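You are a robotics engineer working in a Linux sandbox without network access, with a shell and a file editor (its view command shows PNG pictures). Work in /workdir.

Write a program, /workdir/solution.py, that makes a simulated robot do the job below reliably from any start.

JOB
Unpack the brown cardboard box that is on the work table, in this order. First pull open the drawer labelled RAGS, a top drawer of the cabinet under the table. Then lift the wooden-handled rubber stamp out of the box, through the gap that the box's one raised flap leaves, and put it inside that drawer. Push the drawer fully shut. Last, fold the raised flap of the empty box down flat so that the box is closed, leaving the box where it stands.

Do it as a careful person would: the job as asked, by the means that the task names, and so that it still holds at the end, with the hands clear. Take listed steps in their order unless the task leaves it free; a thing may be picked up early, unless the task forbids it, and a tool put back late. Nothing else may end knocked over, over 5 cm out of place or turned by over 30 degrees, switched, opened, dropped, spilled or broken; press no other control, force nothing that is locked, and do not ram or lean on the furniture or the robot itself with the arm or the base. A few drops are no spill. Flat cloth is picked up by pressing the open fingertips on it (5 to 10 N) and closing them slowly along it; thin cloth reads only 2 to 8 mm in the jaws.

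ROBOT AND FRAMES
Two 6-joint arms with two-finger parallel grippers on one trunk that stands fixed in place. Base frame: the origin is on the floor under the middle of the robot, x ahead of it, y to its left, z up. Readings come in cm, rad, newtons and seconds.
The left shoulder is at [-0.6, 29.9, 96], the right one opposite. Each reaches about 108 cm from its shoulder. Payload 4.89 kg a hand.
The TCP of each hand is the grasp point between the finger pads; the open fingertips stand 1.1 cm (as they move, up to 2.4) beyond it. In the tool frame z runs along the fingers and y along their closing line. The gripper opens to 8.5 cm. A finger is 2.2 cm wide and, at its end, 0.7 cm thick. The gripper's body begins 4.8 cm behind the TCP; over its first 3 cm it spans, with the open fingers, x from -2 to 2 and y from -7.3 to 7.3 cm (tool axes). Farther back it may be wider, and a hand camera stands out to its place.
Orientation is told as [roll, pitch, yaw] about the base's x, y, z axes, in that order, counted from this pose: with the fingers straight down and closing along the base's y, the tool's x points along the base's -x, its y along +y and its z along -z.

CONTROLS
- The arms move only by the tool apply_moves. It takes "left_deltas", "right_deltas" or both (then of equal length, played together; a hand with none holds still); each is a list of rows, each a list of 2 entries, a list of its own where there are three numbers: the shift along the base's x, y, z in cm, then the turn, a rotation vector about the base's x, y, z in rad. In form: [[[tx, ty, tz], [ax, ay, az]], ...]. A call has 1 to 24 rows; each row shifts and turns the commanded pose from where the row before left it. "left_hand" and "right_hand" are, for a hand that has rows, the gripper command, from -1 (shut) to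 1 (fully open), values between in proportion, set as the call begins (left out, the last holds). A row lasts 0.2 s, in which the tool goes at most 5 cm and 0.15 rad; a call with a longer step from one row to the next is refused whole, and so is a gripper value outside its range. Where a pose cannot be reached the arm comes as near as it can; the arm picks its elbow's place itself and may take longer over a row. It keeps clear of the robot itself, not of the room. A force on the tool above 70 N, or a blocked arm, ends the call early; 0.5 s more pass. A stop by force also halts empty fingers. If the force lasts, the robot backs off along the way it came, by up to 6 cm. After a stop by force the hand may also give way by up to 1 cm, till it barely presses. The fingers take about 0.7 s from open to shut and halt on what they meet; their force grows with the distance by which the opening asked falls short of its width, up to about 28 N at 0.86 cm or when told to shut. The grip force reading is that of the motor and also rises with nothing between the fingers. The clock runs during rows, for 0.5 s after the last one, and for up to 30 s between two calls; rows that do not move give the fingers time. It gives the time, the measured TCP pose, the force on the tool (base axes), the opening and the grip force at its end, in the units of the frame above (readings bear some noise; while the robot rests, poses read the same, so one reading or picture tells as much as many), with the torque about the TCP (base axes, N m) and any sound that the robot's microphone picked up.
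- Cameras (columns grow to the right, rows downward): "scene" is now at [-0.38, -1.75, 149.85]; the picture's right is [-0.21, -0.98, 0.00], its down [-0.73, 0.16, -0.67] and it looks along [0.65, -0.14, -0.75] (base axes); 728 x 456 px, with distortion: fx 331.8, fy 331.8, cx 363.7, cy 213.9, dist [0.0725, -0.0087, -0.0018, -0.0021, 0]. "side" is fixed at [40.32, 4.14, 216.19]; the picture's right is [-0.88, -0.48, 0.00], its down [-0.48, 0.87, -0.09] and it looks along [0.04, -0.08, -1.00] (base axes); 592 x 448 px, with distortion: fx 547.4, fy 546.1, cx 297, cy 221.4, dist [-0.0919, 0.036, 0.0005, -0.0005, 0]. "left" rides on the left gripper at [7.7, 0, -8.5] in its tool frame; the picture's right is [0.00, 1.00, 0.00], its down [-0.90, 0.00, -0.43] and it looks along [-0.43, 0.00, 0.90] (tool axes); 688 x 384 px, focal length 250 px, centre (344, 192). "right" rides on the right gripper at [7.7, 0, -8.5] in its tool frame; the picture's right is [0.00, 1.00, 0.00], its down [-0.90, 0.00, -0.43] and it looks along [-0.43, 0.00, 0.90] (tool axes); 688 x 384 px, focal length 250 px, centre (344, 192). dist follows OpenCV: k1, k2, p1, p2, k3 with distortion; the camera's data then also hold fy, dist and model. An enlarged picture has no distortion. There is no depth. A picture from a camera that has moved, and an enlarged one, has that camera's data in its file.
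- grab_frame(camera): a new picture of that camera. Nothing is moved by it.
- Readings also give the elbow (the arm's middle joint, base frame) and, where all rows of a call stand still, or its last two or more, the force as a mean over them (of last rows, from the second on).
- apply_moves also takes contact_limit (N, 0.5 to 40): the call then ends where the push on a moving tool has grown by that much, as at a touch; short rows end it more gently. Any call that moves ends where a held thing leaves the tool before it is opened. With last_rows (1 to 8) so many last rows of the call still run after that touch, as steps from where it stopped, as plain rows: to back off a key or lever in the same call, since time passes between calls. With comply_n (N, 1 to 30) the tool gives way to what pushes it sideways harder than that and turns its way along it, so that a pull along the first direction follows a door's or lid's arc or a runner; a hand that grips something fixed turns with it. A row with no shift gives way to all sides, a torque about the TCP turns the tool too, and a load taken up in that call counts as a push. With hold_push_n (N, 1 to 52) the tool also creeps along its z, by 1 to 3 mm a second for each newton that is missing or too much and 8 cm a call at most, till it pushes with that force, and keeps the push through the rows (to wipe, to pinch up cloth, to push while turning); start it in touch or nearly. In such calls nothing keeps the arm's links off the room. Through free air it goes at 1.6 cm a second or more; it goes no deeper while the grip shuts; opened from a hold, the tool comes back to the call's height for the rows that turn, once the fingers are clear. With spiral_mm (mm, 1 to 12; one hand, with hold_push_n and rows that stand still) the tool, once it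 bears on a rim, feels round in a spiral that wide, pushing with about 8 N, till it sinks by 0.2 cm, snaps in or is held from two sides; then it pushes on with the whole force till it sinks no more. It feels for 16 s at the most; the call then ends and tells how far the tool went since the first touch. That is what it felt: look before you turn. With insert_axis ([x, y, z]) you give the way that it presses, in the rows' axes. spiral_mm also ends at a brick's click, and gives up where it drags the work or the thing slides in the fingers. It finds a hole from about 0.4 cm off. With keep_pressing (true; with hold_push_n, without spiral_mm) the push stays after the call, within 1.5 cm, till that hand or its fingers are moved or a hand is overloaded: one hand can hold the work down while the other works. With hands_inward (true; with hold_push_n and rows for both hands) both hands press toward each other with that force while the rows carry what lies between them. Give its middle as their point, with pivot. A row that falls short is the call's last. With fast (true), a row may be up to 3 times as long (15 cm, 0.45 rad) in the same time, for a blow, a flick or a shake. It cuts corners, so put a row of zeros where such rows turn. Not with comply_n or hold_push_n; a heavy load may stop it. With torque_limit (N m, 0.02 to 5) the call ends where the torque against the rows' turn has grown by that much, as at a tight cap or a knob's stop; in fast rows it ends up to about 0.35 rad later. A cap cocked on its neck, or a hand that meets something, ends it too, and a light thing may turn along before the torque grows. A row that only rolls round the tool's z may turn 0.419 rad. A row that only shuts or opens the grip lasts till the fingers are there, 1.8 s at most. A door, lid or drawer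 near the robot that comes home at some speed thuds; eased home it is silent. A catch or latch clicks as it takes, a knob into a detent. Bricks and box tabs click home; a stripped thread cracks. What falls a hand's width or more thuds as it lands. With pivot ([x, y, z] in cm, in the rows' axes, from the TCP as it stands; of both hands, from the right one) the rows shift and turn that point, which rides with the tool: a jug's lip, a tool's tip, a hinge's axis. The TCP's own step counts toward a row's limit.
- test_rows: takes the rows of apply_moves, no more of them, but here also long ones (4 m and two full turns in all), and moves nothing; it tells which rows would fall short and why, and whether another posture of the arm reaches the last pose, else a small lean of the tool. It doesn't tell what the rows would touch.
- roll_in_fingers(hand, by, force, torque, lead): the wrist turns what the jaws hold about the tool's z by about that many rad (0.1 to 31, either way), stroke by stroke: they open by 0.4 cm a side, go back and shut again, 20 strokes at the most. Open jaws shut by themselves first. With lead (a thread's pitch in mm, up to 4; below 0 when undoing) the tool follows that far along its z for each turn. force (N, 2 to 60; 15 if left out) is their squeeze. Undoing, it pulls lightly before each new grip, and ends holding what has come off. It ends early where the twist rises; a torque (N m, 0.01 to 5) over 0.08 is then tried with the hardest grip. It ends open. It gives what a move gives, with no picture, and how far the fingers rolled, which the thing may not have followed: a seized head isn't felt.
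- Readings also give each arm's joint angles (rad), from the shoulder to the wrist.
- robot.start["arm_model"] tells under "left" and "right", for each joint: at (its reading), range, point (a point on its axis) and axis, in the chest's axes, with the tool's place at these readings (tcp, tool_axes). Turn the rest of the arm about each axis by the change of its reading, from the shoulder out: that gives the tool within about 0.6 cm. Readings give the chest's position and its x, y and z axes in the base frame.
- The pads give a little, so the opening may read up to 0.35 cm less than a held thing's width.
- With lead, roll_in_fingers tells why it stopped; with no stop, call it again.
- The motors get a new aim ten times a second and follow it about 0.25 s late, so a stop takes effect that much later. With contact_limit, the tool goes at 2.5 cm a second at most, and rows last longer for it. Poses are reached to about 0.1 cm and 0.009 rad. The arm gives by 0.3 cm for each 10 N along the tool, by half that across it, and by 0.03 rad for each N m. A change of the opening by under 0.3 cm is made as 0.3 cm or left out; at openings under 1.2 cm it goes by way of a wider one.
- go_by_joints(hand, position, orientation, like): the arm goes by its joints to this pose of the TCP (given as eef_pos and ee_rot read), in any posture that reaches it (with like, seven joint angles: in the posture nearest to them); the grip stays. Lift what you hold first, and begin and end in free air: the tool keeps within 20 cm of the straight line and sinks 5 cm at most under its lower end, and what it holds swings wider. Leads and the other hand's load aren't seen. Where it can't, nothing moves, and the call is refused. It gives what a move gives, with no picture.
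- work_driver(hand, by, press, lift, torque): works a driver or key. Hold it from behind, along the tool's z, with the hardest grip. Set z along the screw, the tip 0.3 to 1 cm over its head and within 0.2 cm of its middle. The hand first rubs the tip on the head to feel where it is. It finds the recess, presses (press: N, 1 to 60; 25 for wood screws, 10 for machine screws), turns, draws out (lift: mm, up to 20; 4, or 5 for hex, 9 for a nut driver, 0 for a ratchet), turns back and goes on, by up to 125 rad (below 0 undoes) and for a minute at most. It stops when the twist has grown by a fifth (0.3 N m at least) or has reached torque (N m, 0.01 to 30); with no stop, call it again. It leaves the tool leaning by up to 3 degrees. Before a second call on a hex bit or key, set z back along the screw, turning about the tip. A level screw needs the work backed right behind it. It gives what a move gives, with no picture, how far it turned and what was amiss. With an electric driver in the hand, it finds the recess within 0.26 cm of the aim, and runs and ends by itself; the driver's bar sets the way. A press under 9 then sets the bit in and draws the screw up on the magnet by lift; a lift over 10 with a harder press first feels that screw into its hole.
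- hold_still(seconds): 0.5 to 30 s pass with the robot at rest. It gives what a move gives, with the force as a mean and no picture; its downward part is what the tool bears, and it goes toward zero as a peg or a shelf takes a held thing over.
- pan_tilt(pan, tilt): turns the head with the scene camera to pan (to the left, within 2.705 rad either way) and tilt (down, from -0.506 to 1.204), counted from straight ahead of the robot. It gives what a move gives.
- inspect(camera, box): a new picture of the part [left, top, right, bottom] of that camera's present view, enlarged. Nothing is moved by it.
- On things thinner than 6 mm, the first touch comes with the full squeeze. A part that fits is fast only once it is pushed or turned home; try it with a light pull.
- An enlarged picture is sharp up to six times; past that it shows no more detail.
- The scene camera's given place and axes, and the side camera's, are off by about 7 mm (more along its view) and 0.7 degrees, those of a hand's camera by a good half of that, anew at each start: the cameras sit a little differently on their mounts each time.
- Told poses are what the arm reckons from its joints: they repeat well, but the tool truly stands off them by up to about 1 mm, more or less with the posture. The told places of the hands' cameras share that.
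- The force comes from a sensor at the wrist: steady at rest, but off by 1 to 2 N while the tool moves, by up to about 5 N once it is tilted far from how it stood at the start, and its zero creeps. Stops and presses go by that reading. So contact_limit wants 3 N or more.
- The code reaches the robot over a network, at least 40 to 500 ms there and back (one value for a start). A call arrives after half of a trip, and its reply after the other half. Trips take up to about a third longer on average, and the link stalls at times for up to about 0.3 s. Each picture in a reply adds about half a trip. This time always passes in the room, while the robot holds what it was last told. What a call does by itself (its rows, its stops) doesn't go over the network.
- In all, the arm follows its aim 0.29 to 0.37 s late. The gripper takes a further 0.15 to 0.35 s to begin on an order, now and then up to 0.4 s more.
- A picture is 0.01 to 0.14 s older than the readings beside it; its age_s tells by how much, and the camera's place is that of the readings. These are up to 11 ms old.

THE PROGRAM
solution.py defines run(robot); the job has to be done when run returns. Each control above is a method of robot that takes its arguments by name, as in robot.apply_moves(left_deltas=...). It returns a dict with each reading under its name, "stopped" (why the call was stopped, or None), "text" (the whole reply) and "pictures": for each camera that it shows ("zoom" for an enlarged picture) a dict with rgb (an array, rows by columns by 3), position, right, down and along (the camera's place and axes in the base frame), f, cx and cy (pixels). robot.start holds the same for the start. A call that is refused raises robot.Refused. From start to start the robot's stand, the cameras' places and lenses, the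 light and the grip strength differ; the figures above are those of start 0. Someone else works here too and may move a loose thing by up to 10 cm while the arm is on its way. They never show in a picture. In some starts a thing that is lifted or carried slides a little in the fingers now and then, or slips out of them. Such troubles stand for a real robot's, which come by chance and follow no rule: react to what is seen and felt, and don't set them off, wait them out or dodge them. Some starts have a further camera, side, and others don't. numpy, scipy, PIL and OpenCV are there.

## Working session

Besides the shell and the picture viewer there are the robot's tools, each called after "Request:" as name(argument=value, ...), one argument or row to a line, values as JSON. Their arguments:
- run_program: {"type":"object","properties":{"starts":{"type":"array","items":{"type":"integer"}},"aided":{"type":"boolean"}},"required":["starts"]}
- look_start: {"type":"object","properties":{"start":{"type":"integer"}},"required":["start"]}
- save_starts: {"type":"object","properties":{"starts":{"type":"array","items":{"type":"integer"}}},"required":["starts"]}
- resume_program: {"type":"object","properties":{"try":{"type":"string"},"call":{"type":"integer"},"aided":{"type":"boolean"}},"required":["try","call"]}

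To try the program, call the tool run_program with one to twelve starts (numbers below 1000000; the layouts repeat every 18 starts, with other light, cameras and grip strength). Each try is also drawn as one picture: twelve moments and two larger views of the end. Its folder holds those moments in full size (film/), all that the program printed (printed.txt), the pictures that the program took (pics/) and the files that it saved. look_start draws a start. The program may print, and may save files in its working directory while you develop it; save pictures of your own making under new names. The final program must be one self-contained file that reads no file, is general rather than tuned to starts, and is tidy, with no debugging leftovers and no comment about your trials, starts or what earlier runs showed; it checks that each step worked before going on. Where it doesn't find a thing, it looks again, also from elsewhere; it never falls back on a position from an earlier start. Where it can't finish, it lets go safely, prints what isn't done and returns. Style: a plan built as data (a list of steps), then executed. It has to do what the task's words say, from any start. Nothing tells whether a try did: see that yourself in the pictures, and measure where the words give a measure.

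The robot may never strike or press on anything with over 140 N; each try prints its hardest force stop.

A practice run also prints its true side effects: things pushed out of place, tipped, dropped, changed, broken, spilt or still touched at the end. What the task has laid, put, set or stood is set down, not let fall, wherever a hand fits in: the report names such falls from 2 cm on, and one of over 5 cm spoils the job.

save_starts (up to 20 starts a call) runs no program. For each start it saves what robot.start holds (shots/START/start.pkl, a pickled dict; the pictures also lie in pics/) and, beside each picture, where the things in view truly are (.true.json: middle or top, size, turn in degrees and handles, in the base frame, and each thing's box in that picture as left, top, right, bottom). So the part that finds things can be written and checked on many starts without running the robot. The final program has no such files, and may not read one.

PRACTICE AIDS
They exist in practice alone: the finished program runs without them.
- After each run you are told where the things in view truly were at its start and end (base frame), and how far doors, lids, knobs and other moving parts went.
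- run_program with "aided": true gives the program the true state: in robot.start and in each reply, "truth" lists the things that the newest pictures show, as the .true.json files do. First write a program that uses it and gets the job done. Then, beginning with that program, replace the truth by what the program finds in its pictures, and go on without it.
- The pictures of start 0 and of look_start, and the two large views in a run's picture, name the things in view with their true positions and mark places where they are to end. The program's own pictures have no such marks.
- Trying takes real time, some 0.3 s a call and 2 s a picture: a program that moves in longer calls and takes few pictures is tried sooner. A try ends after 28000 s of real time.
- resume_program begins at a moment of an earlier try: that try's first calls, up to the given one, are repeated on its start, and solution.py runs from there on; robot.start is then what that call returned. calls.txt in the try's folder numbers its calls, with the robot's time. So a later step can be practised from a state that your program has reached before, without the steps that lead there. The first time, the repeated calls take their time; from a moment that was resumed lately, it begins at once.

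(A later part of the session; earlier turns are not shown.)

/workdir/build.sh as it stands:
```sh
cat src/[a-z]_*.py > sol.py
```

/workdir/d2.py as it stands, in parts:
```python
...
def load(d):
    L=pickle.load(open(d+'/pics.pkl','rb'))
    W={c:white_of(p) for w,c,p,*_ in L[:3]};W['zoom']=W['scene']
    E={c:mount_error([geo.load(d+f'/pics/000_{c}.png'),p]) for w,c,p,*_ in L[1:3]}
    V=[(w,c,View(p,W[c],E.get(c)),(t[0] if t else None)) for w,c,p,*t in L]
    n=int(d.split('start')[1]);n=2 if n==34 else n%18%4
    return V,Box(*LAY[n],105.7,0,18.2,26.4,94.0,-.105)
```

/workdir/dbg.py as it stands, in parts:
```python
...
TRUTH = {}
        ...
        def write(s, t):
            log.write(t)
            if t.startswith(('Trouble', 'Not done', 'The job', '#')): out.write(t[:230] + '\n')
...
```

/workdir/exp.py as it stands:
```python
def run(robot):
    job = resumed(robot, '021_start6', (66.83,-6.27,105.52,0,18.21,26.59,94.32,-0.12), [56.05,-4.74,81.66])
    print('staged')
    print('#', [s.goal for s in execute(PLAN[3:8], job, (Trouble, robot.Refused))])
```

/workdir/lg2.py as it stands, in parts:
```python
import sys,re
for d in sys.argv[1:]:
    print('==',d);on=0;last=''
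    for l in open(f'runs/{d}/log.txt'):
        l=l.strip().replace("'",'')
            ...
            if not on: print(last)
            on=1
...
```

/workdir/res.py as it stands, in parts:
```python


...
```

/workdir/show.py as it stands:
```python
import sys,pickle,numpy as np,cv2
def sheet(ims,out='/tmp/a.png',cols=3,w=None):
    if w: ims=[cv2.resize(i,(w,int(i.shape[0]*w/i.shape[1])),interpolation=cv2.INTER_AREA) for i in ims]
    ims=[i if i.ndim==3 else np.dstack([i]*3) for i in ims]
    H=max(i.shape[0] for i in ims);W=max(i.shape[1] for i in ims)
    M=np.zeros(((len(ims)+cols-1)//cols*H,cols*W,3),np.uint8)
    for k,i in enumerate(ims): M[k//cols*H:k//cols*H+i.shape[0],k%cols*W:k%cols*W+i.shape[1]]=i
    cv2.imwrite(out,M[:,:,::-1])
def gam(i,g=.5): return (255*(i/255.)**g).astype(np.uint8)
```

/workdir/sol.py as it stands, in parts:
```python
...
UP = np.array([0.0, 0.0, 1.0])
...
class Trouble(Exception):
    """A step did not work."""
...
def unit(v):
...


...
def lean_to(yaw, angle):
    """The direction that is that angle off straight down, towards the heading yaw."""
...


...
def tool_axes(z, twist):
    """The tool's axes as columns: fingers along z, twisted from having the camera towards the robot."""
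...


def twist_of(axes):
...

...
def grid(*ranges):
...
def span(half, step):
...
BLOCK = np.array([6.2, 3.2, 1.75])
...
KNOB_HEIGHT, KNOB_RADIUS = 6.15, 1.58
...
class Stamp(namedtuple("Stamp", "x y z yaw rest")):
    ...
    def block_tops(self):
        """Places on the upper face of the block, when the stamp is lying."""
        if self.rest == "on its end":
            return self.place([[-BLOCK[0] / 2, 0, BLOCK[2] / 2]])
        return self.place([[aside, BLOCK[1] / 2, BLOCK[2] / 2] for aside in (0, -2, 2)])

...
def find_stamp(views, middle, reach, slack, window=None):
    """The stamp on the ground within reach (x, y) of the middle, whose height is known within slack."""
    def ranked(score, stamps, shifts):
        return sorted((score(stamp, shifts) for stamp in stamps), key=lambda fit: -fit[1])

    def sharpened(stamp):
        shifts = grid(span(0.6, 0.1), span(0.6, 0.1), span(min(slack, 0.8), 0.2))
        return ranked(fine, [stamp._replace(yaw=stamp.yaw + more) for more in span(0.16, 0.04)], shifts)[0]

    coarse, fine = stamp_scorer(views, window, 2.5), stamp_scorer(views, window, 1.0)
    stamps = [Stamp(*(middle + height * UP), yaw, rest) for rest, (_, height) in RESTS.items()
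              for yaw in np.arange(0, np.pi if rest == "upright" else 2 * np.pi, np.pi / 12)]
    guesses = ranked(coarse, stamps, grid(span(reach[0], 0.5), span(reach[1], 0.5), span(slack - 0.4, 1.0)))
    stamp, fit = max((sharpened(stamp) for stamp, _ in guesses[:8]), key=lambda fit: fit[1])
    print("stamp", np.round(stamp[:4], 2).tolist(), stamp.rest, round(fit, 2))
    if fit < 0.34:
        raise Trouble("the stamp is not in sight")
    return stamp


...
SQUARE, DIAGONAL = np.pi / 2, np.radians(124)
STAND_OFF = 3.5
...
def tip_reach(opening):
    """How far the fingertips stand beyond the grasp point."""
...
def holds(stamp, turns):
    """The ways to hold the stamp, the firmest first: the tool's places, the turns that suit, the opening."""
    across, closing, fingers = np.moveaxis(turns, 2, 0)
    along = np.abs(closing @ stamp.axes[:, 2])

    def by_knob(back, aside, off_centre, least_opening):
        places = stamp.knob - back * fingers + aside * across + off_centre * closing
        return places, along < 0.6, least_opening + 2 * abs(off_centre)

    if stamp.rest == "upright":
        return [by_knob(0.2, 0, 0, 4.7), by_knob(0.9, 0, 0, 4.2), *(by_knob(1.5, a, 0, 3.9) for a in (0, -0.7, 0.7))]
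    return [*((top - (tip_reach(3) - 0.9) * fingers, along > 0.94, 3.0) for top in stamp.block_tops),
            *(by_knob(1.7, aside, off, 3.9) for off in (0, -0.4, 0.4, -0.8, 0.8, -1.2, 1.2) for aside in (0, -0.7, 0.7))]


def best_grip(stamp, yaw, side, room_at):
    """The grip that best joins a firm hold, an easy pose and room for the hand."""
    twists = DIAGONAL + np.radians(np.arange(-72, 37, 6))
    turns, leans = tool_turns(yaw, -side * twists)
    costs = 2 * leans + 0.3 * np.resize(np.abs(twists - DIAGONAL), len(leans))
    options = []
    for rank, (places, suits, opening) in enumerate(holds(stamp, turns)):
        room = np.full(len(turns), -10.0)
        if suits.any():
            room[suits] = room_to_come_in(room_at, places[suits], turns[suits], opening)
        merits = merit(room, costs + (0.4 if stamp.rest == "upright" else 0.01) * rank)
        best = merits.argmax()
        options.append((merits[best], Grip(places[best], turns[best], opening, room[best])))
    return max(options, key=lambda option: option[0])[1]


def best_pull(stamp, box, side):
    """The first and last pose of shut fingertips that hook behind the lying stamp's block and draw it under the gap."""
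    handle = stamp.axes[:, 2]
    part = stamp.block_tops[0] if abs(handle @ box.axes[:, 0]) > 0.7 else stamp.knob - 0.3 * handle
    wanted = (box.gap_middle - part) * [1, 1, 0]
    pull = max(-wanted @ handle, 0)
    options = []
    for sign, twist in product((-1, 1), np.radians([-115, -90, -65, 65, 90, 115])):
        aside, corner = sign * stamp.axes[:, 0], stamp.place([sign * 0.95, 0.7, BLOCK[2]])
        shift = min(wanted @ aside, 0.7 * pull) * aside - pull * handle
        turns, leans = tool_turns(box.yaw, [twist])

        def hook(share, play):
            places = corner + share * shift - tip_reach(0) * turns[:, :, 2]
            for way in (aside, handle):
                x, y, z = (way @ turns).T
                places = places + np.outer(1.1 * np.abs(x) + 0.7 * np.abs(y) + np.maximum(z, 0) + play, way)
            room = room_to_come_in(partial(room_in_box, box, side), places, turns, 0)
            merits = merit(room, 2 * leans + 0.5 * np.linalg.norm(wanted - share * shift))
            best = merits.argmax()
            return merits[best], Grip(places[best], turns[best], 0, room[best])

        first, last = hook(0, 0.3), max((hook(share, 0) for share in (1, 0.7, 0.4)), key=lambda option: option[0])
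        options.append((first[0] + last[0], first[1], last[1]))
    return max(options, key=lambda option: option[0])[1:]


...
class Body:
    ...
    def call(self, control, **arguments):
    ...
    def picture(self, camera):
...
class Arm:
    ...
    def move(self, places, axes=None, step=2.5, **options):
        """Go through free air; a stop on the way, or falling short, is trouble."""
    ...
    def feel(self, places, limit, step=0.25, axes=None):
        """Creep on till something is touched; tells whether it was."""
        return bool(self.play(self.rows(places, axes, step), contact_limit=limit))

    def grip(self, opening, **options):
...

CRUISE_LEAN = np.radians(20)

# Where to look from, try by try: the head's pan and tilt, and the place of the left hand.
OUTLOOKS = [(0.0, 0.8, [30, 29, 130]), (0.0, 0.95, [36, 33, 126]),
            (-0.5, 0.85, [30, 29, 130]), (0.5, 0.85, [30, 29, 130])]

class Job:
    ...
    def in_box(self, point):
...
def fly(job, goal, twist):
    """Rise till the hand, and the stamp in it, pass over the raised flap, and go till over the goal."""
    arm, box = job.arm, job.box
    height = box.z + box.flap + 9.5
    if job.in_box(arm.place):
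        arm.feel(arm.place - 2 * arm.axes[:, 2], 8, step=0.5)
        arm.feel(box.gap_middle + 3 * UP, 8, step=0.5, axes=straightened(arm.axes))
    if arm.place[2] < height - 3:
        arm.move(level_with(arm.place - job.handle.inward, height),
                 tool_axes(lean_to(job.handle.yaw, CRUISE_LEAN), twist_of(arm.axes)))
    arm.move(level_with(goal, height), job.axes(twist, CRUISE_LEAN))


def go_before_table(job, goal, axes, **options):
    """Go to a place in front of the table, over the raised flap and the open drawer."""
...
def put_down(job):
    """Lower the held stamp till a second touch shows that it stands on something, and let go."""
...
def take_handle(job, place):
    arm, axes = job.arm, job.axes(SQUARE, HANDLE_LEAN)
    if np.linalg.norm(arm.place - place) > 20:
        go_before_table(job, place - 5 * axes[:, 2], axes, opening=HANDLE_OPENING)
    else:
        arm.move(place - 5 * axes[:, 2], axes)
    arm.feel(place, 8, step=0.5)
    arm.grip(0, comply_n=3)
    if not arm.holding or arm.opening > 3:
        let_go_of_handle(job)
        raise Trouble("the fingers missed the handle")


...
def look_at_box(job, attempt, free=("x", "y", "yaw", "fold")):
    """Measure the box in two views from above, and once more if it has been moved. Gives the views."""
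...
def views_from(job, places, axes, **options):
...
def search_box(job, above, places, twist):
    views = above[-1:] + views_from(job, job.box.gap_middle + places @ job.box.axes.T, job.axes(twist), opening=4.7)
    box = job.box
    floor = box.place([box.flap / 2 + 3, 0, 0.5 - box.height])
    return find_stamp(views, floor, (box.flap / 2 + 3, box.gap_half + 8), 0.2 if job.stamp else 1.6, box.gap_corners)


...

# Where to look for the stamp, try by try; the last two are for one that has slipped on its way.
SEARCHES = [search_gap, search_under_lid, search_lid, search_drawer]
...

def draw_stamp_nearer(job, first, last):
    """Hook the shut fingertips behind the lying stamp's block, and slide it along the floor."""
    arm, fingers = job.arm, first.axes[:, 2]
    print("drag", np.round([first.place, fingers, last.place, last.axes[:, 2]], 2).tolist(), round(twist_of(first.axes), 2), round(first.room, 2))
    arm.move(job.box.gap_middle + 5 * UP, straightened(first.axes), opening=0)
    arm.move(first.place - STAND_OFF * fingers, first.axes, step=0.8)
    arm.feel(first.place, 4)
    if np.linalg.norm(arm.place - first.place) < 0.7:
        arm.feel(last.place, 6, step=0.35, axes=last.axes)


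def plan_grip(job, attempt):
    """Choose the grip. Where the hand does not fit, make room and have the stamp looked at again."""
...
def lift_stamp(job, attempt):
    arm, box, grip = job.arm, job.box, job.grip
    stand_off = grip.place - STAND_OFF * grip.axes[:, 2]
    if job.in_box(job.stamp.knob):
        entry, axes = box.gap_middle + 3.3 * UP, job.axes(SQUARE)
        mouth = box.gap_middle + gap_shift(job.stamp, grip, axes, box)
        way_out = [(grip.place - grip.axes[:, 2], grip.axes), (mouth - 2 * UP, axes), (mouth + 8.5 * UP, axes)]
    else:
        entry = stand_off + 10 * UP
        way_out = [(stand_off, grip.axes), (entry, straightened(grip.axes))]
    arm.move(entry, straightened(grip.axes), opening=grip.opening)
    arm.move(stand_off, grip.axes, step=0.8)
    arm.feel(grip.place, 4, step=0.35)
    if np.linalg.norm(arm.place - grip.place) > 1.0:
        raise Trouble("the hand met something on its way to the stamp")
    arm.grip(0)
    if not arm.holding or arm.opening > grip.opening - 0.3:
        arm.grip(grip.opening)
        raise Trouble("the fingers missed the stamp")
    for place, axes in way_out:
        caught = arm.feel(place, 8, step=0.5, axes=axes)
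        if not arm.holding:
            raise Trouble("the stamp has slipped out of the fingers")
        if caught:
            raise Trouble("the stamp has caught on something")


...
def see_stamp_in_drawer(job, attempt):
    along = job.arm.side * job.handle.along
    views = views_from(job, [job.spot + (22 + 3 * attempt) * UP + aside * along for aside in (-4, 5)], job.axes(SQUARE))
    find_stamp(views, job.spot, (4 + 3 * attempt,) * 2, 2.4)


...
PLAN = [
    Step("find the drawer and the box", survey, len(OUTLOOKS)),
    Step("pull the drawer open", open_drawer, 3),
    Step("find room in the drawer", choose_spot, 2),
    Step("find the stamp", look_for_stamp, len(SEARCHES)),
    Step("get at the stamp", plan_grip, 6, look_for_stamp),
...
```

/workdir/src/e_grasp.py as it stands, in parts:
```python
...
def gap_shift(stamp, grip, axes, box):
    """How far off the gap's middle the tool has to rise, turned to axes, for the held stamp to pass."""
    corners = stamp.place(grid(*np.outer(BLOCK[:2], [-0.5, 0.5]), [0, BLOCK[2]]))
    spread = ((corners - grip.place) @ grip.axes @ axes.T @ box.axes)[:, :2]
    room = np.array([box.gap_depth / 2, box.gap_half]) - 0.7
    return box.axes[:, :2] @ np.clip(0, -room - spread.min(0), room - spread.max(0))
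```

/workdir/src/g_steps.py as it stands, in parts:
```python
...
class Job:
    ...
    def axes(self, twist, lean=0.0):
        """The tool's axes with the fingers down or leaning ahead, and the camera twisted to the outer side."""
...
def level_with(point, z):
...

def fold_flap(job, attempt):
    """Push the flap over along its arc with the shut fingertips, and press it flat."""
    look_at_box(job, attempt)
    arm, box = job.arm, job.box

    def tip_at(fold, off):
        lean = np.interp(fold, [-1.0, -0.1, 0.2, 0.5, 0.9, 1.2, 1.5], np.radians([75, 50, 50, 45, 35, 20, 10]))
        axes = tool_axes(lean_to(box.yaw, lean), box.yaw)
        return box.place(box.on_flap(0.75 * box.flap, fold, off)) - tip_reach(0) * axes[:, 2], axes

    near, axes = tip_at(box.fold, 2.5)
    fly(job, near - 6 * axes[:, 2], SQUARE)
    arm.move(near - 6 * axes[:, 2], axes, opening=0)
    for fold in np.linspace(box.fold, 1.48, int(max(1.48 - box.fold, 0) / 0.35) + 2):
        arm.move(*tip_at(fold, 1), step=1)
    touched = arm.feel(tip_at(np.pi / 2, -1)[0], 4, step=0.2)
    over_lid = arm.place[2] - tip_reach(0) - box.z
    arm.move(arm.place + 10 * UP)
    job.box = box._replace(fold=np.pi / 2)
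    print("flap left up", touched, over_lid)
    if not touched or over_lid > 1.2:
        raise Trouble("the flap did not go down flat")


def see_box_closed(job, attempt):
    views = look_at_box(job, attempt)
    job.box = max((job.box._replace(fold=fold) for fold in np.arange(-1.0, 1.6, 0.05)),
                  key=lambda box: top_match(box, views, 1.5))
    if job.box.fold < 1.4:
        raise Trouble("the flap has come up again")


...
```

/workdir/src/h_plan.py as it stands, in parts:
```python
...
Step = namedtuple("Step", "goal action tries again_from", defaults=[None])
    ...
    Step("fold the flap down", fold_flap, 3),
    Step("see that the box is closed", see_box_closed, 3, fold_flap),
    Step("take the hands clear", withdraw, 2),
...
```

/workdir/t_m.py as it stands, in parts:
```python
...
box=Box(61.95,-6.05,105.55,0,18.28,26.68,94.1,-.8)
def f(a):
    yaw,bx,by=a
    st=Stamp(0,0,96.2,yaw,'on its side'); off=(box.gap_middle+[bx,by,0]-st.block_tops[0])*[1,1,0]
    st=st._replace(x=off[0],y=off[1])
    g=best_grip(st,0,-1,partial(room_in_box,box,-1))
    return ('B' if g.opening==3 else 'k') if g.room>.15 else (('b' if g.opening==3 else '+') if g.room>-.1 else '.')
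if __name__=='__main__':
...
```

```bash
cd /workdir; python - <<'E'
p='src/e_grasp.py';s=open(p).read()
old=s[s.index('    if stamp.rest == "upright":\n        return [by_knob'):s.index('def best_grip')]
new='''    def by_block(top, skew):
        opening = (BLOCK[2] + 2.2 * np.sin(skew)) / np.cos(skew) + 1.0
        return top - 0.4 * UP - (tip_reach(opening) - 0.5) * fingers, along > np.cos(skew), opening

    if stamp.rest == "upright":
        return [by_knob(0.2, 0, 0, 4.7), by_knob(0.9, 0, 0, 4.2), *(by_knob(1.5, a, 0, 3.9) for a in (0, -0.7, 0.7))]
    return [*(by_block(top, skew) for skew in (0.15, 0.35, 0.5) for top in stamp.block_tops),
            *(by_knob(1.7, aside, off, 3.9) for off in sorted(span(1.2, 0.4), key=abs) for aside in (0, -0.7, 0.7))]


'''
s=s.replace(old,new)
s=s.replace('''    """The first and last pose of shut fingertips that hook behind the lying stamp's block and draw it under the gap."""''','''    """The first and last pose of shut fingertips that hook behind the lying stamp's block and draw it nearer."""''')
open(p,'w').write(s)

p='src/d_stamp.py';s=open(p).read()
s=s.replace('''for aside in (0, -2, 2)])''','''for aside in (-2, 2, 0)])''')
s=s.replace('''    """The stamp on the ground within reach (x, y) of the middle, whose height is known within slack."""''','''    """The stamp that matches best on the ground within reach (x, y) and slack (z) of the middle, and its match."""''')
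s=s.replace('''    if fit < 0.34:
        raise Trouble("the stamp is not in sight")
    return stamp
''','''    return stamp, fit
''')
open(p,'w').write(s)

p='src/e_grasp.py';s=open(p).read()
s=s.replace("part = stamp.block_tops[0] if","part = stamp.block_tops[-1] if")
open(p,'w').write(s)

p='src/g_steps.py';s=open(p).read()
old=s[s.index('# Where to look for the stamp, try by try'):s.index('def draw_stamp_nearer')]
new='''# Where to look for the stamp, try by try, and how well it has to match. One that has slipped on its
# way may be outside the box. A faint match counts only when there is no clear one anywhere.
CLEAR, FAINT = 0.34, 0.27
SEARCHES = [(search_gap, CLEAR), (search_under_lid, CLEAR), (search_lid, CLEAR), (search_drawer, CLEAR),
            (search_under_lid, FAINT), (search_gap, FAINT)]


def look_for_stamp(job, attempt):
    if job.arm.holding:
        put_down(job)
    first_sight = job.stamp is None
    above = look_at_box(job, attempt % 3, ("x", "y", "yaw", "fold") + ("z", "half", "depth") * first_sight)
    search, least = SEARCHES[attempt]
    stamp, match = search(job, above)
    if match < least:
        raise Trouble("the stamp is not in sight")
    job.stamp = stamp
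    if first_sight and job.in_box(stamp.knob):
        job.box = job.box._replace(bottom=stamp.ground - 0.4)


'''
s=s.replace(old,new)
s=s.replace('''    find_stamp(views, job.spot, (4 + 3 * attempt,) * 2, 2.4)
''','''    if find_stamp(views, job.spot, (4 + 3 * attempt,) * 2, 2.4)[1] < (FAINT if attempt else CLEAR):
        raise Trouble("the stamp is not in sight")
''')
open(p,'w').write(s)
E
sed -i 's/st.block_tops\[0\]/st.block_tops[-1]/; s/g.opening==3/g.place[2]>98.4/g' t_m.py
sh build.sh; OMP_NUM_THREADS=1 python t_m.py; cat sol.py res.py exp.py dbg.py > solution.py
```

```text
      [0.0,-1.0]   [0.5,-0.9]   [0.9,-0.5]   [1.0,-0.0]    [0.9,0.5]    [0.0,1.0]  [-0.5,-0.9]  [-0.9,-0.5]  [-1.0,-0.0]
   -4 .........    .bBbb+++k    bBBBbkkkk    .........    kkk+bbb..    .........    ....bb...    ...bbbb..    .........
 -2.5 ......+++    .bBBB.+kk    bBBBBBkkk    bbbbbbbbb    +kBBBBBB.    ++.......    ...bBBB..    .bBBBBBB.    bbbbbbbbb
   -1 .....+++k    ..BBBb++k    BBBBBBBBB    bbbbbbbbb    BBBBBBBBB    k........    ..bBBBBb.    BBBBBBBBB    bbbbbbbbb
    0 ...+..++k    ..bBBBb+k    BBBBBBBBb    BBBBBBBBB    BBBBBBBBb    k+.......    .bBBBBB++    BBBBBBBBb    BBBBBBBBB
    1 ......++k    ...bBBB++    BbBBBBBBb    BBBBBBbbb    BBBBBBBBB    k+.......    .bBBBB++k    BBBBBBBBB    BBBBBBbbb
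  2.5 .....++++    ....BBBb.    bbBBBBBbb    bbbbbbbbb    bBBBBBBbb    k+.......    .BBBBb++k    bBBBBBBkk    bbbbbbbbb
    4 .........    ....bb...    ..bbBBbbb    .........    bBBBBb...    .........    ..BBb+++k    bBBBB+kkk    .........
```

Request:
resume_program(
  try="021_start6",
  call=41,
  aided=true,
)

```text
start 6: the program ran to its end; ended at 280 s after 97 calls; force stops 0; side effects: carton back was changed; picture: runs/024_start6/film.png
truly, at the start (base frame, cm): rag drawer middle [74.4, -4.5, 80.0], slid to 0.0 (shut 0.0, open 40.0); rubber stamp middle [74.0, -6.0, 98.5], turned 0.0 degrees; cardboard box front flap middle [66.1, -6.0, 112.2], turned to 6.0 degrees (shut -90.0, open 60.0)
truly, at the end (base frame, cm): rag drawer middle [52.5, -4.5, 80.0], slid to 21.89 (shut 0.0, open 40.0); rubber stamp middle [52.0, -4.9, 77.4], turned 124.0 degrees; rag drawer top [62.1, -4.5, 75.7], turned 0.0 degrees; cardboard box front flap middle [62.0, -5.3, 110.3], turned to 45.7 degrees (shut -90.0, open 60.0); nail brush middle [48.1, -17.0, 77.4], turned 0.0 degrees; shop rag middle [55.0, 2.0, 75.8], its own corners [[49.6, -10.4, 75.8], [49.8, -10.3, 76.0], [48.8, 13.6, 76.0], [48.6, 13.6, 75.8]], 52% lying open; cardboard box middle [79.9, -5.4, 99.6], turned -90.0 degrees; cardboard box right flap middle [79.8, -17.0, 105.2], turned to -90.0 degrees (shut -90.0, open 60.0); cardboard box left flap middle [80.0, 6.2, 105.2], turned to -90.0 degrees (shut -90.0, open 60.0); cardboard box back flap middle [86.7, -5.5, 106.8], turned to -80.4 degrees (shut -90.0, open 60.0); card drawer middle [74.4, -4.5, 64.0], slid to 0.0 (shut 0.0, open 40.0)
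truly, parts that move: rag drawer slides from 0 (shut) to 400 (open) mm: 0 at the start, 0 to 218.9 on the way, 218.9 at the end; cardboard box front flap turns from -90 (shut) to 60 (open) degrees: 6 at the start, 6 to 45.7 on the way, 45.7 at the end; cardboard box right flap turns from -90 (shut) to 60 (open) degrees: -90 at the start, -90 to -90 on the way, -90 at the end; cardboard box back flap turns from -90 (shut) to 60 (open) degrees: -90 at the start, -90 to -80.4 on the way, -80.4 at the end; cardboard box left flap turns from -90 (shut) to 60 (open) degrees: -90 at the start, -90 to -90 on the way, -90 at the end; card drawer slides from 0 (shut) to 400 (open) mm: 0 at the start, 0 to 0 on the way, 0 at the end
Trouble trying to find the stamp: the stamp is not in sight
Trouble trying to find the stamp: the stamp is not in sight
Trouble trying to find the stamp: the stamp is not in sight
Trouble trying to find the stamp: the stamp is not in sight
Trouble trying to get at the stamp: the flap was in the way
Trouble trying to get at the stamp: the stamp was too far from the gap
Trouble trying to see that the stamp is in the drawer: the stamp is not in sight
#
```

```bash
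cd /workdir; python lg2.py 024_start6; grep "^stamp" runs/024_start6/log.txt
```

```text
== 024_start6

TRUE {yaw: -8.0, tilt: 89, [[70.8, -14.7, 96.2]]}
  T  the stamp is not in sight
  T  the stamp is not in sight
  T  the stamp is not in sight
  T  the stamp is not in sight
  grip [[69.3, -8.85, 99.0], [-0.17, -0.32, -0.93]] 2.79 4.1959798504743 -1.51
  T  the flap was in the way
  grip [[71.17, -14.38, 97.62], [-0.17, -0.53, -0.83]] 1.53 3.9 -0.98
drag [[73.3, -11.71, 98.94], [-0.0, -0.53, -0.85], [74.97, -3.69, 99.23], [0.24, -0.0, -0.97]] 1.57 0.06
       {4} at [73.33, -11.67, 99.0] [0.0, 0.559, 1.564]  op 0.0
       {6} at [74.97, -3.76, 99.18] [-0.241, 0.002, 1.569]  op 0.0
TRUE {yaw: 38.0, tilt: 89, [[74.2, -9.3, 96.2]]}
  grip [[72.66, -4.62, 99.09], [-0.03, 0.17, -0.98]] 1.0 4.1959798504743 0.31
       {4} at [72.76, -4.54, 98.96] [0.12, -0.133, 0.995]  op 4.24
TRUE {yaw: 124.0, tilt: 91, [[53.8, -3.6, 77.4]]}
  T  the stamp is not in sight
stamp [72.76, 0.57, 96.6, 0.87] on its end 0.25
stamp [85.2, -9.65, 100.77, 1.31] upright 0.28
stamp [68.3, -13.22, 106.7, 1.61] on its end 0.27
stamp [41.65, -18.54, 75.89, 5.16] on its end 0.21
stamp [70.45, -14.86, 96.2, 6.18] on its side 0.31
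stamp [70.89, -15.27, 96.2, -0.12] on its side 0.38
stamp [74.29, -9.7, 96.2, 0.67] on its side 0.45
stamp [48.35, -3.81, 74.69, 2.01] on its end 0.28
stamp [53.75, -3.81, 76.89, 2.2] on its side 0.49
```

```bash
cd /workdir; awk '/^drag/{f=1} f' runs/024_start6/log.txt | grep -v "pic \|TRUE  flap" | cut -c1-165 | sed 's/apply r //; s/contact_limit/cl/; s/right_hand/rh/'; python - <<'E'
import pickle
P=pickle.load(open('runs/024_start6/pics.pkl','rb'))
print(len(P))
E
grep -l . runs/024_start6/pics/*true.json 2>/dev/null | wc -l
```

```text
drag [[73.3, -11.71, 98.94], [-0.0, -0.53, -0.85], [74.97, -3.69, 99.23], [0.24, -0.0, -0.97]] 1.57 0.06
  t=195.7 n=6 {'rh': -1.0} at [73.19, -6.36, 110.49] [-0.004, 0.0, 1.564] F [-0.5, 0.5, 0.7] op 0.0 
  t=198.9 n=12 {} at [73.28, -9.86, 101.89] [0.0, 0.559, 1.564] F [0.7, 1.2, 0.5] op 0.0 
  t=202.5 n=14 {'cl': 4} at [73.33, -11.67, 99.0] [0.0, 0.559, 1.564] F [0.8, 1.3, 0.5] op 0.0 
  t=208.1 n=24 {'cl': 6} at [74.97, -3.76, 99.18] [-0.241, 0.002, 1.569] F [-0.3, -0.5, 0.8] op 0.0 
Trouble trying to get at the stamp: the stamp was too far from the gap
  t=209.9 n=5 {'cl': 8} at [74.47, -3.77, 101.15] [-0.241, 0.002, 1.569] F [-0.7, 0.9, -0.3] op 0.0 
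  t=213.9 n=16 {'cl': 8} at [73.21, -6.28, 108.48] [-0.002, -0.005, 1.569] F [-0.2, 0.5, 0.2] op 0.0 
  t=216.3 n=8 {} at [72.21, -6.31, 128.33] [-0.346, -0.003, 1.571] F [-0.3, 0.2, 0.7] op 0.0 
  t=217.6 n=3 {} at [68.22, -12.33, 128.32] [-0.354, 0.005, 1.571] F [0.3, 0.0, 0.6] op 0.0 
   TRUE stamp{'centre': [72.9, -7.5, 96.2], 'yaw': 38.0, 'tilt': 89, 'handles': [[74.2, -9.3, 96.2]]}
  t=219.7 n=5 {} at [73.17, -2.37, 128.46] [-0.344, -0.002, 1.569] F [-0.5, -0.4, 0.9] op 0.0 
box [66.64, -5.67, 105.52, -0.01, 18.21, 26.59, 94.32, -0.84] 0.47
  t=222.9 n=8 {'rh': 0.1} at [73.13, -5.74, 115.76] [0.0, -0.002, 2.164] F [-0.4, -0.1, 1.1] op 4.72 
  t=224.5 n=3 {'rh': 0.1} at [73.15, -5.71, 108.78] [0.0, -0.002, 2.164] F [-0.3, 0.4, 0.5] op 4.72 
stamp [74.29, -9.7, 96.2, 0.67] on its side 0.45
grip [[72.66, -4.62, 99.09], [-0.03, 0.17, -0.98]] 1.0 4.1959798504743 0.31
  t=231.6 n=10 {'rh': -0.02} at [73.14, -5.78, 108.76] [-0.003, 0.004, 1.0] F [-0.3, 0.8, 0.4] op 4.24 
  t=234.1 n=8 {} at [72.7, -5.25, 102.57] [0.122, -0.133, 0.995] F [-0.3, 0.5, 0.3] op 4.24 
  t=237.1 n=11 {'cl': 4} at [72.76, -4.54, 98.96] [0.12, -0.133, 0.995] F [-0.5, 0.5, 1.1] op 4.24 
  t=239.9 n=7 {'rh': -1.0} at [72.78, -4.53, 98.99] [0.124, -0.127, 0.988] F [-0.6, 0.1, 0.5] op 1.76 
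  t=241.2 n=3 {'cl': 8} at [72.65, -4.84, 100.12] [0.126, -0.127, 0.988] F [-0.2, 0.5, -0.6] op 1.76 
  t=243.4 n=7 {'cl': 8} at [73.14, -4.52, 103.54] [-0.005, -0.005, 1.576] F [-0.4, 0.2, -0.6] op 1.76 
  t=248.4 n=21 {'cl': 8} at [73.11, -4.55, 114.02] [0.003, 0.003, 1.576] F [-0.2, 0.4, -0.2] op 1.76 
  t=250.5 n=6 {} at [72.06, -4.54, 128.33] [-0.349, 0.0, 1.576] F [-0.1, 0.5, 0.1] op 1.76 
  t=253.3 n=10 {} at [48.24, -4.76, 128.29] [-0.353, -0.002, 1.567] F [-0.5, 0.0, -0.6] op 1.76 
  t=256.3 n=11 {} at [48.04, -4.7, 103.12] [0.002, -0.002, 2.164] F [-0.3, 0.6, 0.4] op 1.76 
  t=258.5 n=7 {} at [48.25, -4.83, 86.11] [0.0, 0.0, 2.164] F [-0.2, 0.1, -0.1] op 1.76 
  t=264.1 n=24 {'cl': 3.5} at [48.25, -4.82, 80.31] [0.002, -0.002, 2.164] F [-0.6, 0.3, -0.4] op 1.76 
  t=265.2 n=24 {'cl': 3.5} at [48.26, -4.81, 80.31] [0.0, -0.002, 2.164] F [-0.4, 0.6, 0.7] op 1.76 stopped in row 3 (right hand): the force on th
  t=266.4 n=24 {'cl': 3.5} at [48.26, -4.81, 80.31] [0.0, -0.002, 2.164] F [0.0, 0.7, 0.5] op 1.76 stopped in row 3 (right hand): the force on the
  t=269.0 n=7 {'rh': -0.07} at [48.25, -4.81, 80.31] [0.0, -0.002, 2.164] F [-0.4, 0.2, 0.2] op 3.92 
  t=271.0 n=6 {} at [48.18, -4.82, 94.33] [0.0, 0.0, 2.164] F [-0.3, -0.2, -0.2] op 3.92 
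  t=272.8 n=5 {} at [48.32, -0.78, 97.05] [0.002, 0.002, 1.569] F [0.0, -0.2, 0.4] op 3.92 
   TRUE stamp{'centre': [52.0, -4.9, 77.4], 'yaw': 124.0, 'tilt': 91, 'handles': [[53.8, -3.6, 77.4]]}
  t=274.6 n=4 {} at [48.13, -9.86, 97.14] [0.002, -0.002, 1.571] F [-0.5, 0.2, 0.1] op 3.92 
stamp [48.35, -3.81, 74.69, 2.01] on its end 0.28
Trouble trying to see that the stamp is in the drawer: the stamp is not in sight
  t=278.1 n=4 {} at [48.31, -0.8, 100.14] [0.001, 0.004, 1.571] F [-0.4, -0.8, -0.1] op 3.92 
  t=279.9 n=4 {} at [48.25, -9.81, 100.11] [0.002, -0.005, 1.571] F [-0.6, 0.1, 0.8] op 3.92 
stamp [53.75, -3.81, 76.89, 2.2] on its side 0.49
# []
31
0
```

```bash
cd /workdir; python - <<'E'
p='src/e_grasp.py';s=open(p).read()
s=s.replace('''    corners = stamp.place(grid(*np.outer(BLOCK[:2], [-0.5, 0.5]), [0, BLOCK[2]]))
    spread = ((corners - grip.place) @ grip.axes @ axes.T @ box.axes)[:, :2]
    room = np.array([box.gap_depth / 2, box.gap_half]) - 0.7
''','''    corners = np.vstack([stamp.place(grid(*np.outer(BLOCK[:2], [-0.5, 0.5]), [0, BLOCK[2]])),
                         stamp.knob + KNOB_RADIUS * unit(grid(*[[-1, -0.3, 0.3, 1]] * 3))])
    spread = ((corners - grip.place) @ grip.axes @ axes.T @ box.axes)[:, :2]
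    room = np.array([box.gap_depth / 2, box.gap_half]) - 1.1
''')
open(p,'w').write(s)

p='src/g_steps.py';s=open(p).read()
s=s.replace("find_stamp(views, job.spot, (4 + 3 * attempt,) * 2, 2.4)[1]","find_stamp(views, job.spot, (7, 7), 2.4)[1]")
old=s[s.index('    touched = arm.feel(tip_at(np.pi / 2, -1)[0], 4, step=0.2)'):s.index('def see_box_closed')]
new='''    job.box = box._replace(fold=np.pi / 2)
    press_flat(job, tip_at(np.pi / 2, -1)[0])


def press_lid(job, attempt):
    """Press on the back flap too, which the stamp or the hand may have raised in passing."""
    arm, box = job.arm, job.box
    place = box.place([box.flap + 2.5, 0, tip_reach(0)])
    arm.move(level_with(place, arm.place[2]), opening=0)
    press_flat(job, place - UP)


'''
s=s.replace(old,new)
s=s.replace('''def fold_flap(job, attempt):''','''def press_flat(job, place):
    """Sink the shut fingertips towards the place till they bear on the lid, and lift them again."""
    arm = job.arm
    touched = arm.feel(place, 4, step=0.2)
    over_lid = arm.place[2] - tip_reach(0) - job.box.z
    arm.move(arm.place + 6 * UP)
    print("flap left up", touched, over_lid)
    if not touched or over_lid > 1.2:
        raise Trouble("the flap did not go down flat")


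def fold_flap(job, attempt):''')
open(p,'w').write(s)
p='src/h_plan.py';s=open(p).read()
s=s.replace('''    Step("see that the box is closed"''','''    Step("press the lid flat", press_lid, 2),
    Step("see that the box is closed"''')
open(p,'w').write(s)
E
sh build.sh; grep -h "flap left" runs/02[01]*/log.txt runs/01[789]*/log.txt | sort | uniq | head -30; sed -n 45,121p src/b_drawer.py
```

```text
flap left up True 0.3027860335884469
flap left up True 0.3367860089573185
flap left up True 0.39379592820684195
flap left up True 0.4012695201393939
flap left up True 0.42157458384807
flap left up True 0.43990037157239215
flap left up True 0.44703446276891157
flap left up True 0.5134898818375433
flap left up True 0.5185083992129336
flap left up True 0.5427765473681632
flap left up True 0.5701900925210595
flap left up True 0.6024577768221917
flap left up True 0.6495367814198261
def handle_at(view, ends, z):
    left, right = view.at_height(ends, z)
    across = left - right
    return Handle(*(left + right) / 2, np.arctan2(-across[0], across[1]), np.linalg.norm(across) / 2)


def label_window(ends, view):
    """The part of the view that holds the handle and the drawer's front above it."""
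    corners = ends.mean(0) + np.ptp(ends[:, 0]) * np.array([[-0.8, -0.7], [0.8, 0.3]])
    return np.clip(corners, 0, view.limits).astype(int).ravel().tolist()


def word_shape(ink):
    rows, columns = np.nonzero(ink > 0.5)
    word = ink[rows.min():rows.max() + 1, columns.min():columns.max() + 1].astype(np.float32)
    shape = blur(cv2.resize(word, (72, 20), interpolation=cv2.INTER_AREA), 1.3)
    return unit((shape - shape.mean()).ravel() + 1e-9)


def label_match(zoom, handle, word):
    """How well the writing over the handle matches the word (1 at best)."""
    canvas = np.zeros((90, 70 * len(word)), np.uint8)
    cv2.putText(canvas, word, (10, 70), cv2.FONT_HERSHEY_SIMPLEX, 2.2, 255, 9, cv2.LINE_AA)
    wanted = word_shape(canvas / 255)
    across, up = np.meshgrid(np.linspace(0.85, -0.85, 340), np.linspace(1.0, 0.2, 160))
    front = handle.middle + handle.half * (across[..., None] * handle.along + up[..., None] * UP + 0.4 * handle.inward)
    grey = zoom.sample(zoom.grey, front)
    ink = np.clip((0.85 - grey / max(np.median(grey), 0.05)) / 0.4, 0, 1)
    best = 0.0
    for blob in blobs(cv2.dilate((ink > 0.5).astype(np.uint8), np.ones((1, 15), np.uint8)))[:4]:
        (left, top), (right, bottom) = blob.min(0), blob.max(0)
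        if 0.5 * len(word) < (right - left) / (bottom - top + 1) < 1.7 * len(word) and bottom - top > 8:
            best = max(best, float(wanted @ word_shape(ink[top:bottom + 1, left:right + 1])))
    return best


def range_handle(head, ends, views):
    """Slide the handle along the head's line of sight till the other views show it too."""
    ridges = [blur(view.darkness(17), 2.5) for view in views]
    options = [handle_at(head, ends, z) for z in np.arange(head.place[2] - 120, head.place[2] - 30, 0.5)]
    options = [option for option in options if 4 < option.half < 20]
    points = np.array([option.points() for option in options])
    shifts = grid(span(1.5, 0.75), span(1.5, 0.75), [0.0])
    scores = np.prod([view.sample(ridge, points[:, None] + shifts[:, None]).mean(2)
                      for view, ridge in zip(views, ridges)], axis=0)
    best, shift = np.unravel_index(scores.argmax(), scores.shape)
    return Handle(*(options[best].middle + shifts[shift]), *options[best][3:])


def fit_handle(guess, views, reach=3.5):
    """The handle near the guess that the views agree on, and the share of it that they all show."""
    scales = [view.pixels_per_cm(guess.middle) for view in views]
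    masks = [view.darkness(3.2 * scale) for view, scale in zip(views, scales)]
    ridges = [blur(mask, 0.5 * scale) for mask, scale in zip(masks, scales)]

    def score(points):
        return sum(view.sample(ridge, points).mean(-1) for view, ridge in zip(views, ridges))

    shifts = grid(*[span(reach, 0.5)] * 3)
    shift = shifts[score(guess.points() + shifts[:, None]).argmax()]
    best, _ = climb(lambda p: score(Handle(*p).points()), [*(guess.middle + shift), *guess[3:]],
                    [0.3, 0.3, 0.3, 0.03, 0.3])
    handle = Handle(*best)
    return handle, min(view.sample(mask, handle.points()).mean() for view, mask in zip(views, masks))


def freest(view, spots):
    """Of these spots on a drawer's floor, the one with the least about it, the middle ones first."""
    rgb = blur(view.rgb, 1.0)
    colour = np.ptp(rgb, axis=2) / (rgb.mean(2) + 0.1)
    clutter = np.clip((colour - 0.25) / 0.15, 0, 1) + 0.3 * np.abs(view.edges(1.5))
    patch = grid(span(7, 0.5), span(7, 0.5), [0.0])
    weights = np.exp(-(patch ** 2).sum(1) / 18)
    cost = view.sample(clutter, spots[:, None] + patch) @ weights / weights.sum()
    return spots[np.argmin(cost + 0.0003 * ((spots - spots.mean(0)) ** 2).sum(1))]
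```

```bash
cd /workdir; python - <<'E'
p='src/g_steps.py';s=open(p).read()
s=s.replace('''    views = above[-1:] + views_from(job, job.box.gap_middle + places @ job.box.axes.T, job.axes(twist), opening=4.7)
    box = job.box
    floor = box.place([box.flap / 2 + 3, 0, 0.5 - box.height])
    return find_stamp(views, floor, (box.flap / 2 + 3, box.gap_half + 8), 0.2 if job.stamp else 1.6, box.gap_corners)
''','''    box = job.box
    views = views_from(job, box.gap_middle + places @ box.axes.T, job.axes(twist), opening=4.7, contact_limit=KNOCK)
    floor, reach = box.place([box.flap / 2 + 3, 0, 0.5 - box.height]), (box.flap / 2 + 3, box.gap_half + 8)
    return find_stamp(above[-1:] + views, floor, reach, 0.2 if job.stamp else 1.6, box.gap_corners)
''')
s=s.replace("    arm.move(first.place - STAND_OFF * fingers, first.axes, step=0.8)\n","    arm.move(first.place - STAND_OFF * fingers, first.axes, step=0.5, contact_limit=KNOCK)\n")
s=s.replace("    arm.move(stand_off, grip.axes, step=0.8)\n","    arm.move(stand_off, grip.axes, step=0.5, contact_limit=KNOCK)\n")
s=s.replace("arm.feel(arm.place - 2 * arm.axes[:, 2], 8, step=0.5)","arm.feel(arm.place - 2 * arm.axes[:, 2], KNOCK, step=0.5)")
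s=s.replace("arm.feel(box.gap_middle + 3 * UP, 8, step=0.5,","arm.feel(box.gap_middle + 3 * UP, KNOCK, step=0.5,")
s=s.replace("arm.feel(place, 8, step=0.5","arm.feel(place, KNOCK, step=0.5")
s=s.replace("arm.feel(first.place, 4)","arm.feel(first.place, TOUCH)").replace("arm.feel(last.place, 6,","arm.feel(last.place, KNOCK,")
s=s.replace("arm.feel(grip.place, 4,","arm.feel(grip.place, TOUCH,").replace("arm.feel(place, 4, step=0.2)","arm.feel(place, TOUCH, step=0.2)")
s=s.replace('''CRUISE_LEAN = np.radians(20)
''','''CRUISE_LEAN = np.radians(20)

# Forces (N) that end a move: where a contact is sought or likely, and where there should be none.
TOUCH, KNOCK = 4, 8
''')
open(p,'w').write(s)
E
cat > stage4.py <<'E'


_done = []
def upset(job, attempt):
    """practice only: put the stamp out of place, once"""
    if _done: return
    _done.append(1)
    arm, box = job.arm, job.box
    rng = np.random.default_rng(int(abs(job.box.x * 1e4)))
    plan_grip(job, 0); lift_stamp(job, 0)
    ang = rng.uniform(-np.pi, np.pi); lean = rng.uniform(.25, .55)
    if WHERE(box) == 'lid':
        goal = box.place([rng.uniform(5, 18), rng.choice([-1, 1]) * rng.uniform(9, 11), 11])
    else:
        goal = job.spot + [rng.normal(0, 1.5), rng.normal(0, 2), rng.uniform(14, 25)]
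        go_before_table(job, goal, job.axes(SQUARE))
    arm.move(goal, tool_axes(lean_to(ang, lean), twist_of(arm.axes) + rng.uniform(-.4, .4)))
    arm.grip(4.0)
    job.body.call("hold_still", seconds=1)
    job.body.picture(arm.hand)
    t = TRUTH.get('rubber stamp', {})
    print(f"# upset {t.get('centre')} {t.get('yaw')} {t.get('tilt')}")
    raise Trouble("staged drop")
WHERE = lambda box: 'lid' if box.x < 64 and box.y < 0 else 'drawer'
PLAN.insert(4, Step("upset", upset, 2, look_for_stamp))
E
sh build.sh; cat sol.py stage4.py dbg.py > solution.py
```

```text
(no output)
```

Request:
run_program(
  starts=[0,1,2,3],
  aided=true,
)

```text
start 0: the program ran to its end; ended at 226 s after 95 calls; force stops 0; side effects: rubber stamp was let fall 3 cm into its place; picture: runs/025_start0/film.png
truly, at the start (base frame, cm): rag drawer middle [69.4, -4.5, 80.0], slid to 0.0 (shut 0.0, open 40.0); rubber stamp middle [69.0, -6.0, 98.5], turned 0.0 degrees; cardboard box front flap middle [61.1, -6.0, 112.2], turned to 6.0 degrees (shut -90.0, open 60.0); cardboard box right flap middle [75.0, -17.6, 105.2], turned to -90.0 degrees (shut -90.0, open 60.0); cardboard box left flap middle [75.0, 5.6, 105.2], turned to -90.0 degrees (shut -90.0, open 60.0)
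truly, at the end (base frame, cm): rag drawer middle [47.5, -4.5, 80.0], slid to 21.85 (shut 0.0, open 40.0); rubber stamp middle [67.0, -16.4, 109.3], turned -20.0 degrees; rag drawer top [57.2, -4.5, 75.7], turned 0.0 degrees; cardboard box front flap middle [60.8, -6.0, 112.2], turned to 9.1 degrees (shut -90.0, open 60.0)
truly, parts that move: rag drawer slides from 0 (shut) to 400 (open) mm: 0 at the start, 0 to 218.5 on the way, 218.5 at the end; cardboard box front flap turns from -90 (shut) to 60 (open) degrees: 6 at the start, 6 to 9.1 on the way, 9.1 at the end; cardboard box right flap turns from -90 (shut) to 60 (open) degrees: -90 at the start, -90 to -90 on the way, -90 at the end; cardboard box left flap turns from -90 (shut) to 60 (open) degrees: -90 at the start, -90 to -90 on the way, -90 at the end; cardboard box back flap turns from -90 (shut) to 60 (open) degrees: -90 at the start, -90 to -90 on the way, -90 at the end; card drawer slides from 0 (shut) to 400 (open) mm: 0 at the start, 0 to 0 on the way, 0 at the end
# upset [67.0, -16.4, 109.3] -20.0 0
Trouble trying to upset: staged drop
Trouble trying to find the stamp: the stamp is not in sight
Trouble trying to find the stamp: the stamp is not in sight
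Trouble trying to find the stamp: the stamp is not in sight
Trouble trying to find the stamp: the stamp is not in sight
Trouble trying to find the stamp: the stamp is not in sight
Trouble trying to find the stamp: the stamp is not in sight
Not done:

start 1: the program ran to its end; ended at 216 s after 95 calls; force stops 0; side effects: rubber stamp was let fall 5 cm into its place; picture: runs/025_start1/film.png
truly, at the start (base frame, cm): rag drawer middle [64.4, -4.5, 80.0], slid to 0.0 (shut 0.0, open 40.0); rubber stamp middle [64.0, -6.0, 98.5], turned 0.0 degrees; cardboard box front flap middle [56.1, -6.0, 112.2], turned to 6.0 degrees (shut -90.0, open 60.0); cardboard box left flap middle [70.0, 5.6, 105.2], turned to -90.0 degrees (shut -90.0, open 60.0)
truly, at the end (base frame, cm): rag drawer middle [42.4, -4.5, 80.0], slid to 21.98 (shut 0.0, open 40.0); rubber stamp middle [63.9, 5.1, 109.3], turned -10.0 degrees; rag drawer top [52.0, -4.5, 75.7], turned 0.0 degrees; cardboard box front flap middle [56.1, -6.0, 112.2], turned to 6.0 degrees (shut -90.0, open 60.0)
truly, parts that move: rag drawer slides from 0 (shut) to 400 (open) mm: 0 at the start, 0 to 219.8 on the way, 219.8 at the end; cardboard box front flap turns from -90 (shut) to 60 (open) degrees: 6 at the start, 6 to 6 on the way, 6 at the end; cardboard box left flap turns from -90 (shut) to 60 (open) degrees: -90 at the start, -90 to -90 on the way, -90 at the end; cardboard box right flap turns from -90 (shut) to 60 (open) degrees: -90 at the start, -90 to -90 on the way, -90 at the end; cardboard box back flap turns from -90 (shut) to 60 (open) degrees: -90 at the start, -90 to -90 on the way, -90 at the end; card drawer slides from 0 (shut) to 400 (open) mm: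 0 at the start, 0 to 0 on the way, 0 at the end
# upset [63.9, 5.1, 109.3] -10.0 0
Trouble trying to upset: staged drop
Trouble trying to find the stamp: the stamp is not in sight
Trouble trying to find the stamp: the stamp is not in sight
Trouble trying to find the stamp: the stamp is not in sight
Trouble trying to find the stamp: the stamp is not in sight
Trouble trying to find the stamp: the stamp is not in sight
Trouble trying to find the stamp: the stamp is not in sight
Not done:

start 2: the program ran to its end; ended at 227 s after 101 calls; force stops 0; side effects: stamp was dropped, not set down; rubber stamp was let fall 13 cm into its place; picture: runs/025_start2/film.png
truly, at the start (base frame, cm): rag drawer middle [74.4, -4.5, 80.0], slid to 0.0 (shut 0.0, open 40.0); rubber stamp middle [74.0, -6.0, 98.5], turned 0.0 degrees; cardboard box front flap middle [66.1, -6.0, 112.2], turned to 6.0 degrees (shut -90.0, open 60.0)
truly, at the end (base frame, cm): rag drawer middle [52.5, -4.5, 80.0], slid to 21.87 (shut 0.0, open 40.0); rubber stamp middle [61.5, -11.8, 78.0], turned 155.0 degrees; rag drawer top [62.1, -4.5, 75.7], turned 0.0 degrees; cardboard box front flap middle [66.1, -6.0, 112.2], turned to 6.0 degrees (shut -90.0, open 60.0)
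truly, parts that move: rag drawer slides from 0 (shut) to 400 (open) mm: 0 at the start, 0 to 218.7 on the way, 218.7 at the end; cardboard box front flap turns from -90 (shut) to 60 (open) degrees: 6 at the start, 6 to 6 on the way, 6 at the end; cardboard box left flap turns from -90 (shut) to 60 (open) degrees: -90 at the start, -90 to -90 on the way, -90 at the end; cardboard box right flap turns from -90 (shut) to 60 (open) degrees: -90 at the start, -90 to -90 on the way, -90 at the end; cardboard box back flap turns from -90 (shut) to 60 (open) degrees: -90 at the start, -90 to -90 on the way, -90 at the end; card drawer slides from 0 (shut) to 400 (open) mm: 0 at the start, 0 to 0 on the way, 0 at the end
# upset [61.5, -11.8, 78.0] 155.0 110
Trouble trying to upset: staged drop
Trouble trying to find the stamp: the stamp is not in sight
Trouble trying to find the stamp: the stamp is not in sight
Trouble trying to find the stamp: the stamp is not in sight
Trouble trying to find the stamp: the stamp is not in sight
Trouble trying to find the stamp: the stamp is not in sight
Trouble trying to find the stamp: the stamp is not in sight
Not done:

start 3: the program ran to its end; ended at 572 s after 205 calls; force stops 0; side effects: none; picture: runs/025_start3/film.png
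truly, at the start (base frame, cm): rag drawer middle [74.4, 5.5, 80.0], slid to 0.0 (shut 0.0, open 40.0); rubber stamp middle [74.0, 4.0, 98.5], turned 0.0 degrees; cardboard box front flap middle [66.1, 4.0, 112.2], turned to 6.0 degrees (shut -90.0, open 60.0)
truly, at the end (base frame, cm): rag drawer middle [52.4, 5.5, 80.0], slid to 21.97 (shut 0.0, open 40.0); rubber stamp middle [74.1, 4.2, 96.2], turned -88.0 degrees; rag drawer top [62.0, 5.5, 75.7], turned 0.0 degrees; cardboard box front flap middle [61.5, 3.9, 110.3], turned to 45.5 degrees (shut -90.0, open 60.0)
truly, parts that move: rag drawer slides from 0 (shut) to 400 (open) mm: 0 at the start, 0 to 219.7 on the way, 219.7 at the end; cardboard box front flap turns from -90 (shut) to 60 (open) degrees: 6 at the start, 6 to 45.5 on the way, 45.5 at the end; cardboard box left flap turns from -90 (shut) to 60 (open) degrees: -90 at the start, -90 to -90 on the way, -90 at the end; cardboard box right flap turns from -90 (shut) to 60 (open) degrees: -90 at the start, -90 to -90 on the way, -90 at the end; cardboard box back flap turns from -90 (shut) to 60 (open) degrees: -90 at the start, -90 to -90 on the way, -90 at the end; card drawer slides from 0 (shut) to 400 (open) mm: 0 at the start, 0 to 0 on the way, 0 at the end
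Trouble trying to upset: stopped in row 6 (left hand): the held thing left the tool; the commanded pose is now the measured one
Trouble trying to get at the stamp: the flap was in the way
Trouble trying to get at the stamp: the stamp was too far from the gap
Trouble trying to get at the stamp: the stamp was too far from the gap
Trouble trying to lift the stamp out of the box: the fingers missed the stamp
Trouble trying to lift the stamp out of the box: the hand met something on its way to the stamp
Trouble trying to lift the stamp out of the box: the hand met something on its way to the stamp
Trouble trying to set the stamp down in the drawer: stopped in row 5 (left hand): the held thing left the tool; the commanded pose is now the measured one
Trouble trying to get at the stamp: the hand has no room
Trouble trying to get at the stamp: the hand has no room
Trouble trying to get at the stamp: the stamp was too far from the gap
Trouble trying to get at the stamp: the hand has no room
Trouble trying to get at the stamp: the hand has no room
Trouble trying to get at the stamp: the hand has no room
Not done:
```

```bash
cd /workdir; for s in 0 1 2; do grep "^stamp" runs/025_start$s/log.txt | sed -n '4,5p'; done; python - <<'E'
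from show import *
ims=[]
for s,ks in ((0,(22,23)),(1,(22,23)),(2,(26,28))):
    P=pickle.load(open(f'runs/025_start{s}/pics.pkl','rb'))
    ims+=[gam(P[k][2]['rgb'],.7) for k in ks]
sheet(ims,cols=2,w=600)
E
```

```text
stamp [67.11, -16.51, 111.28, 2.8] upright 0.33
stamp [34.83, -22.01, 81.49, 1.47] upright 0.21
stamp [63.71, 4.51, 111.9, 2.96] upright 0.25
stamp [29.31, -22.26, 80.95, 1.61] upright 0.26
stamp [68.56, -4.36, 106.81, 1.61] on its end 0.3
stamp [39.61, -21.72, 80.72, 1.57] upright 0.24
```

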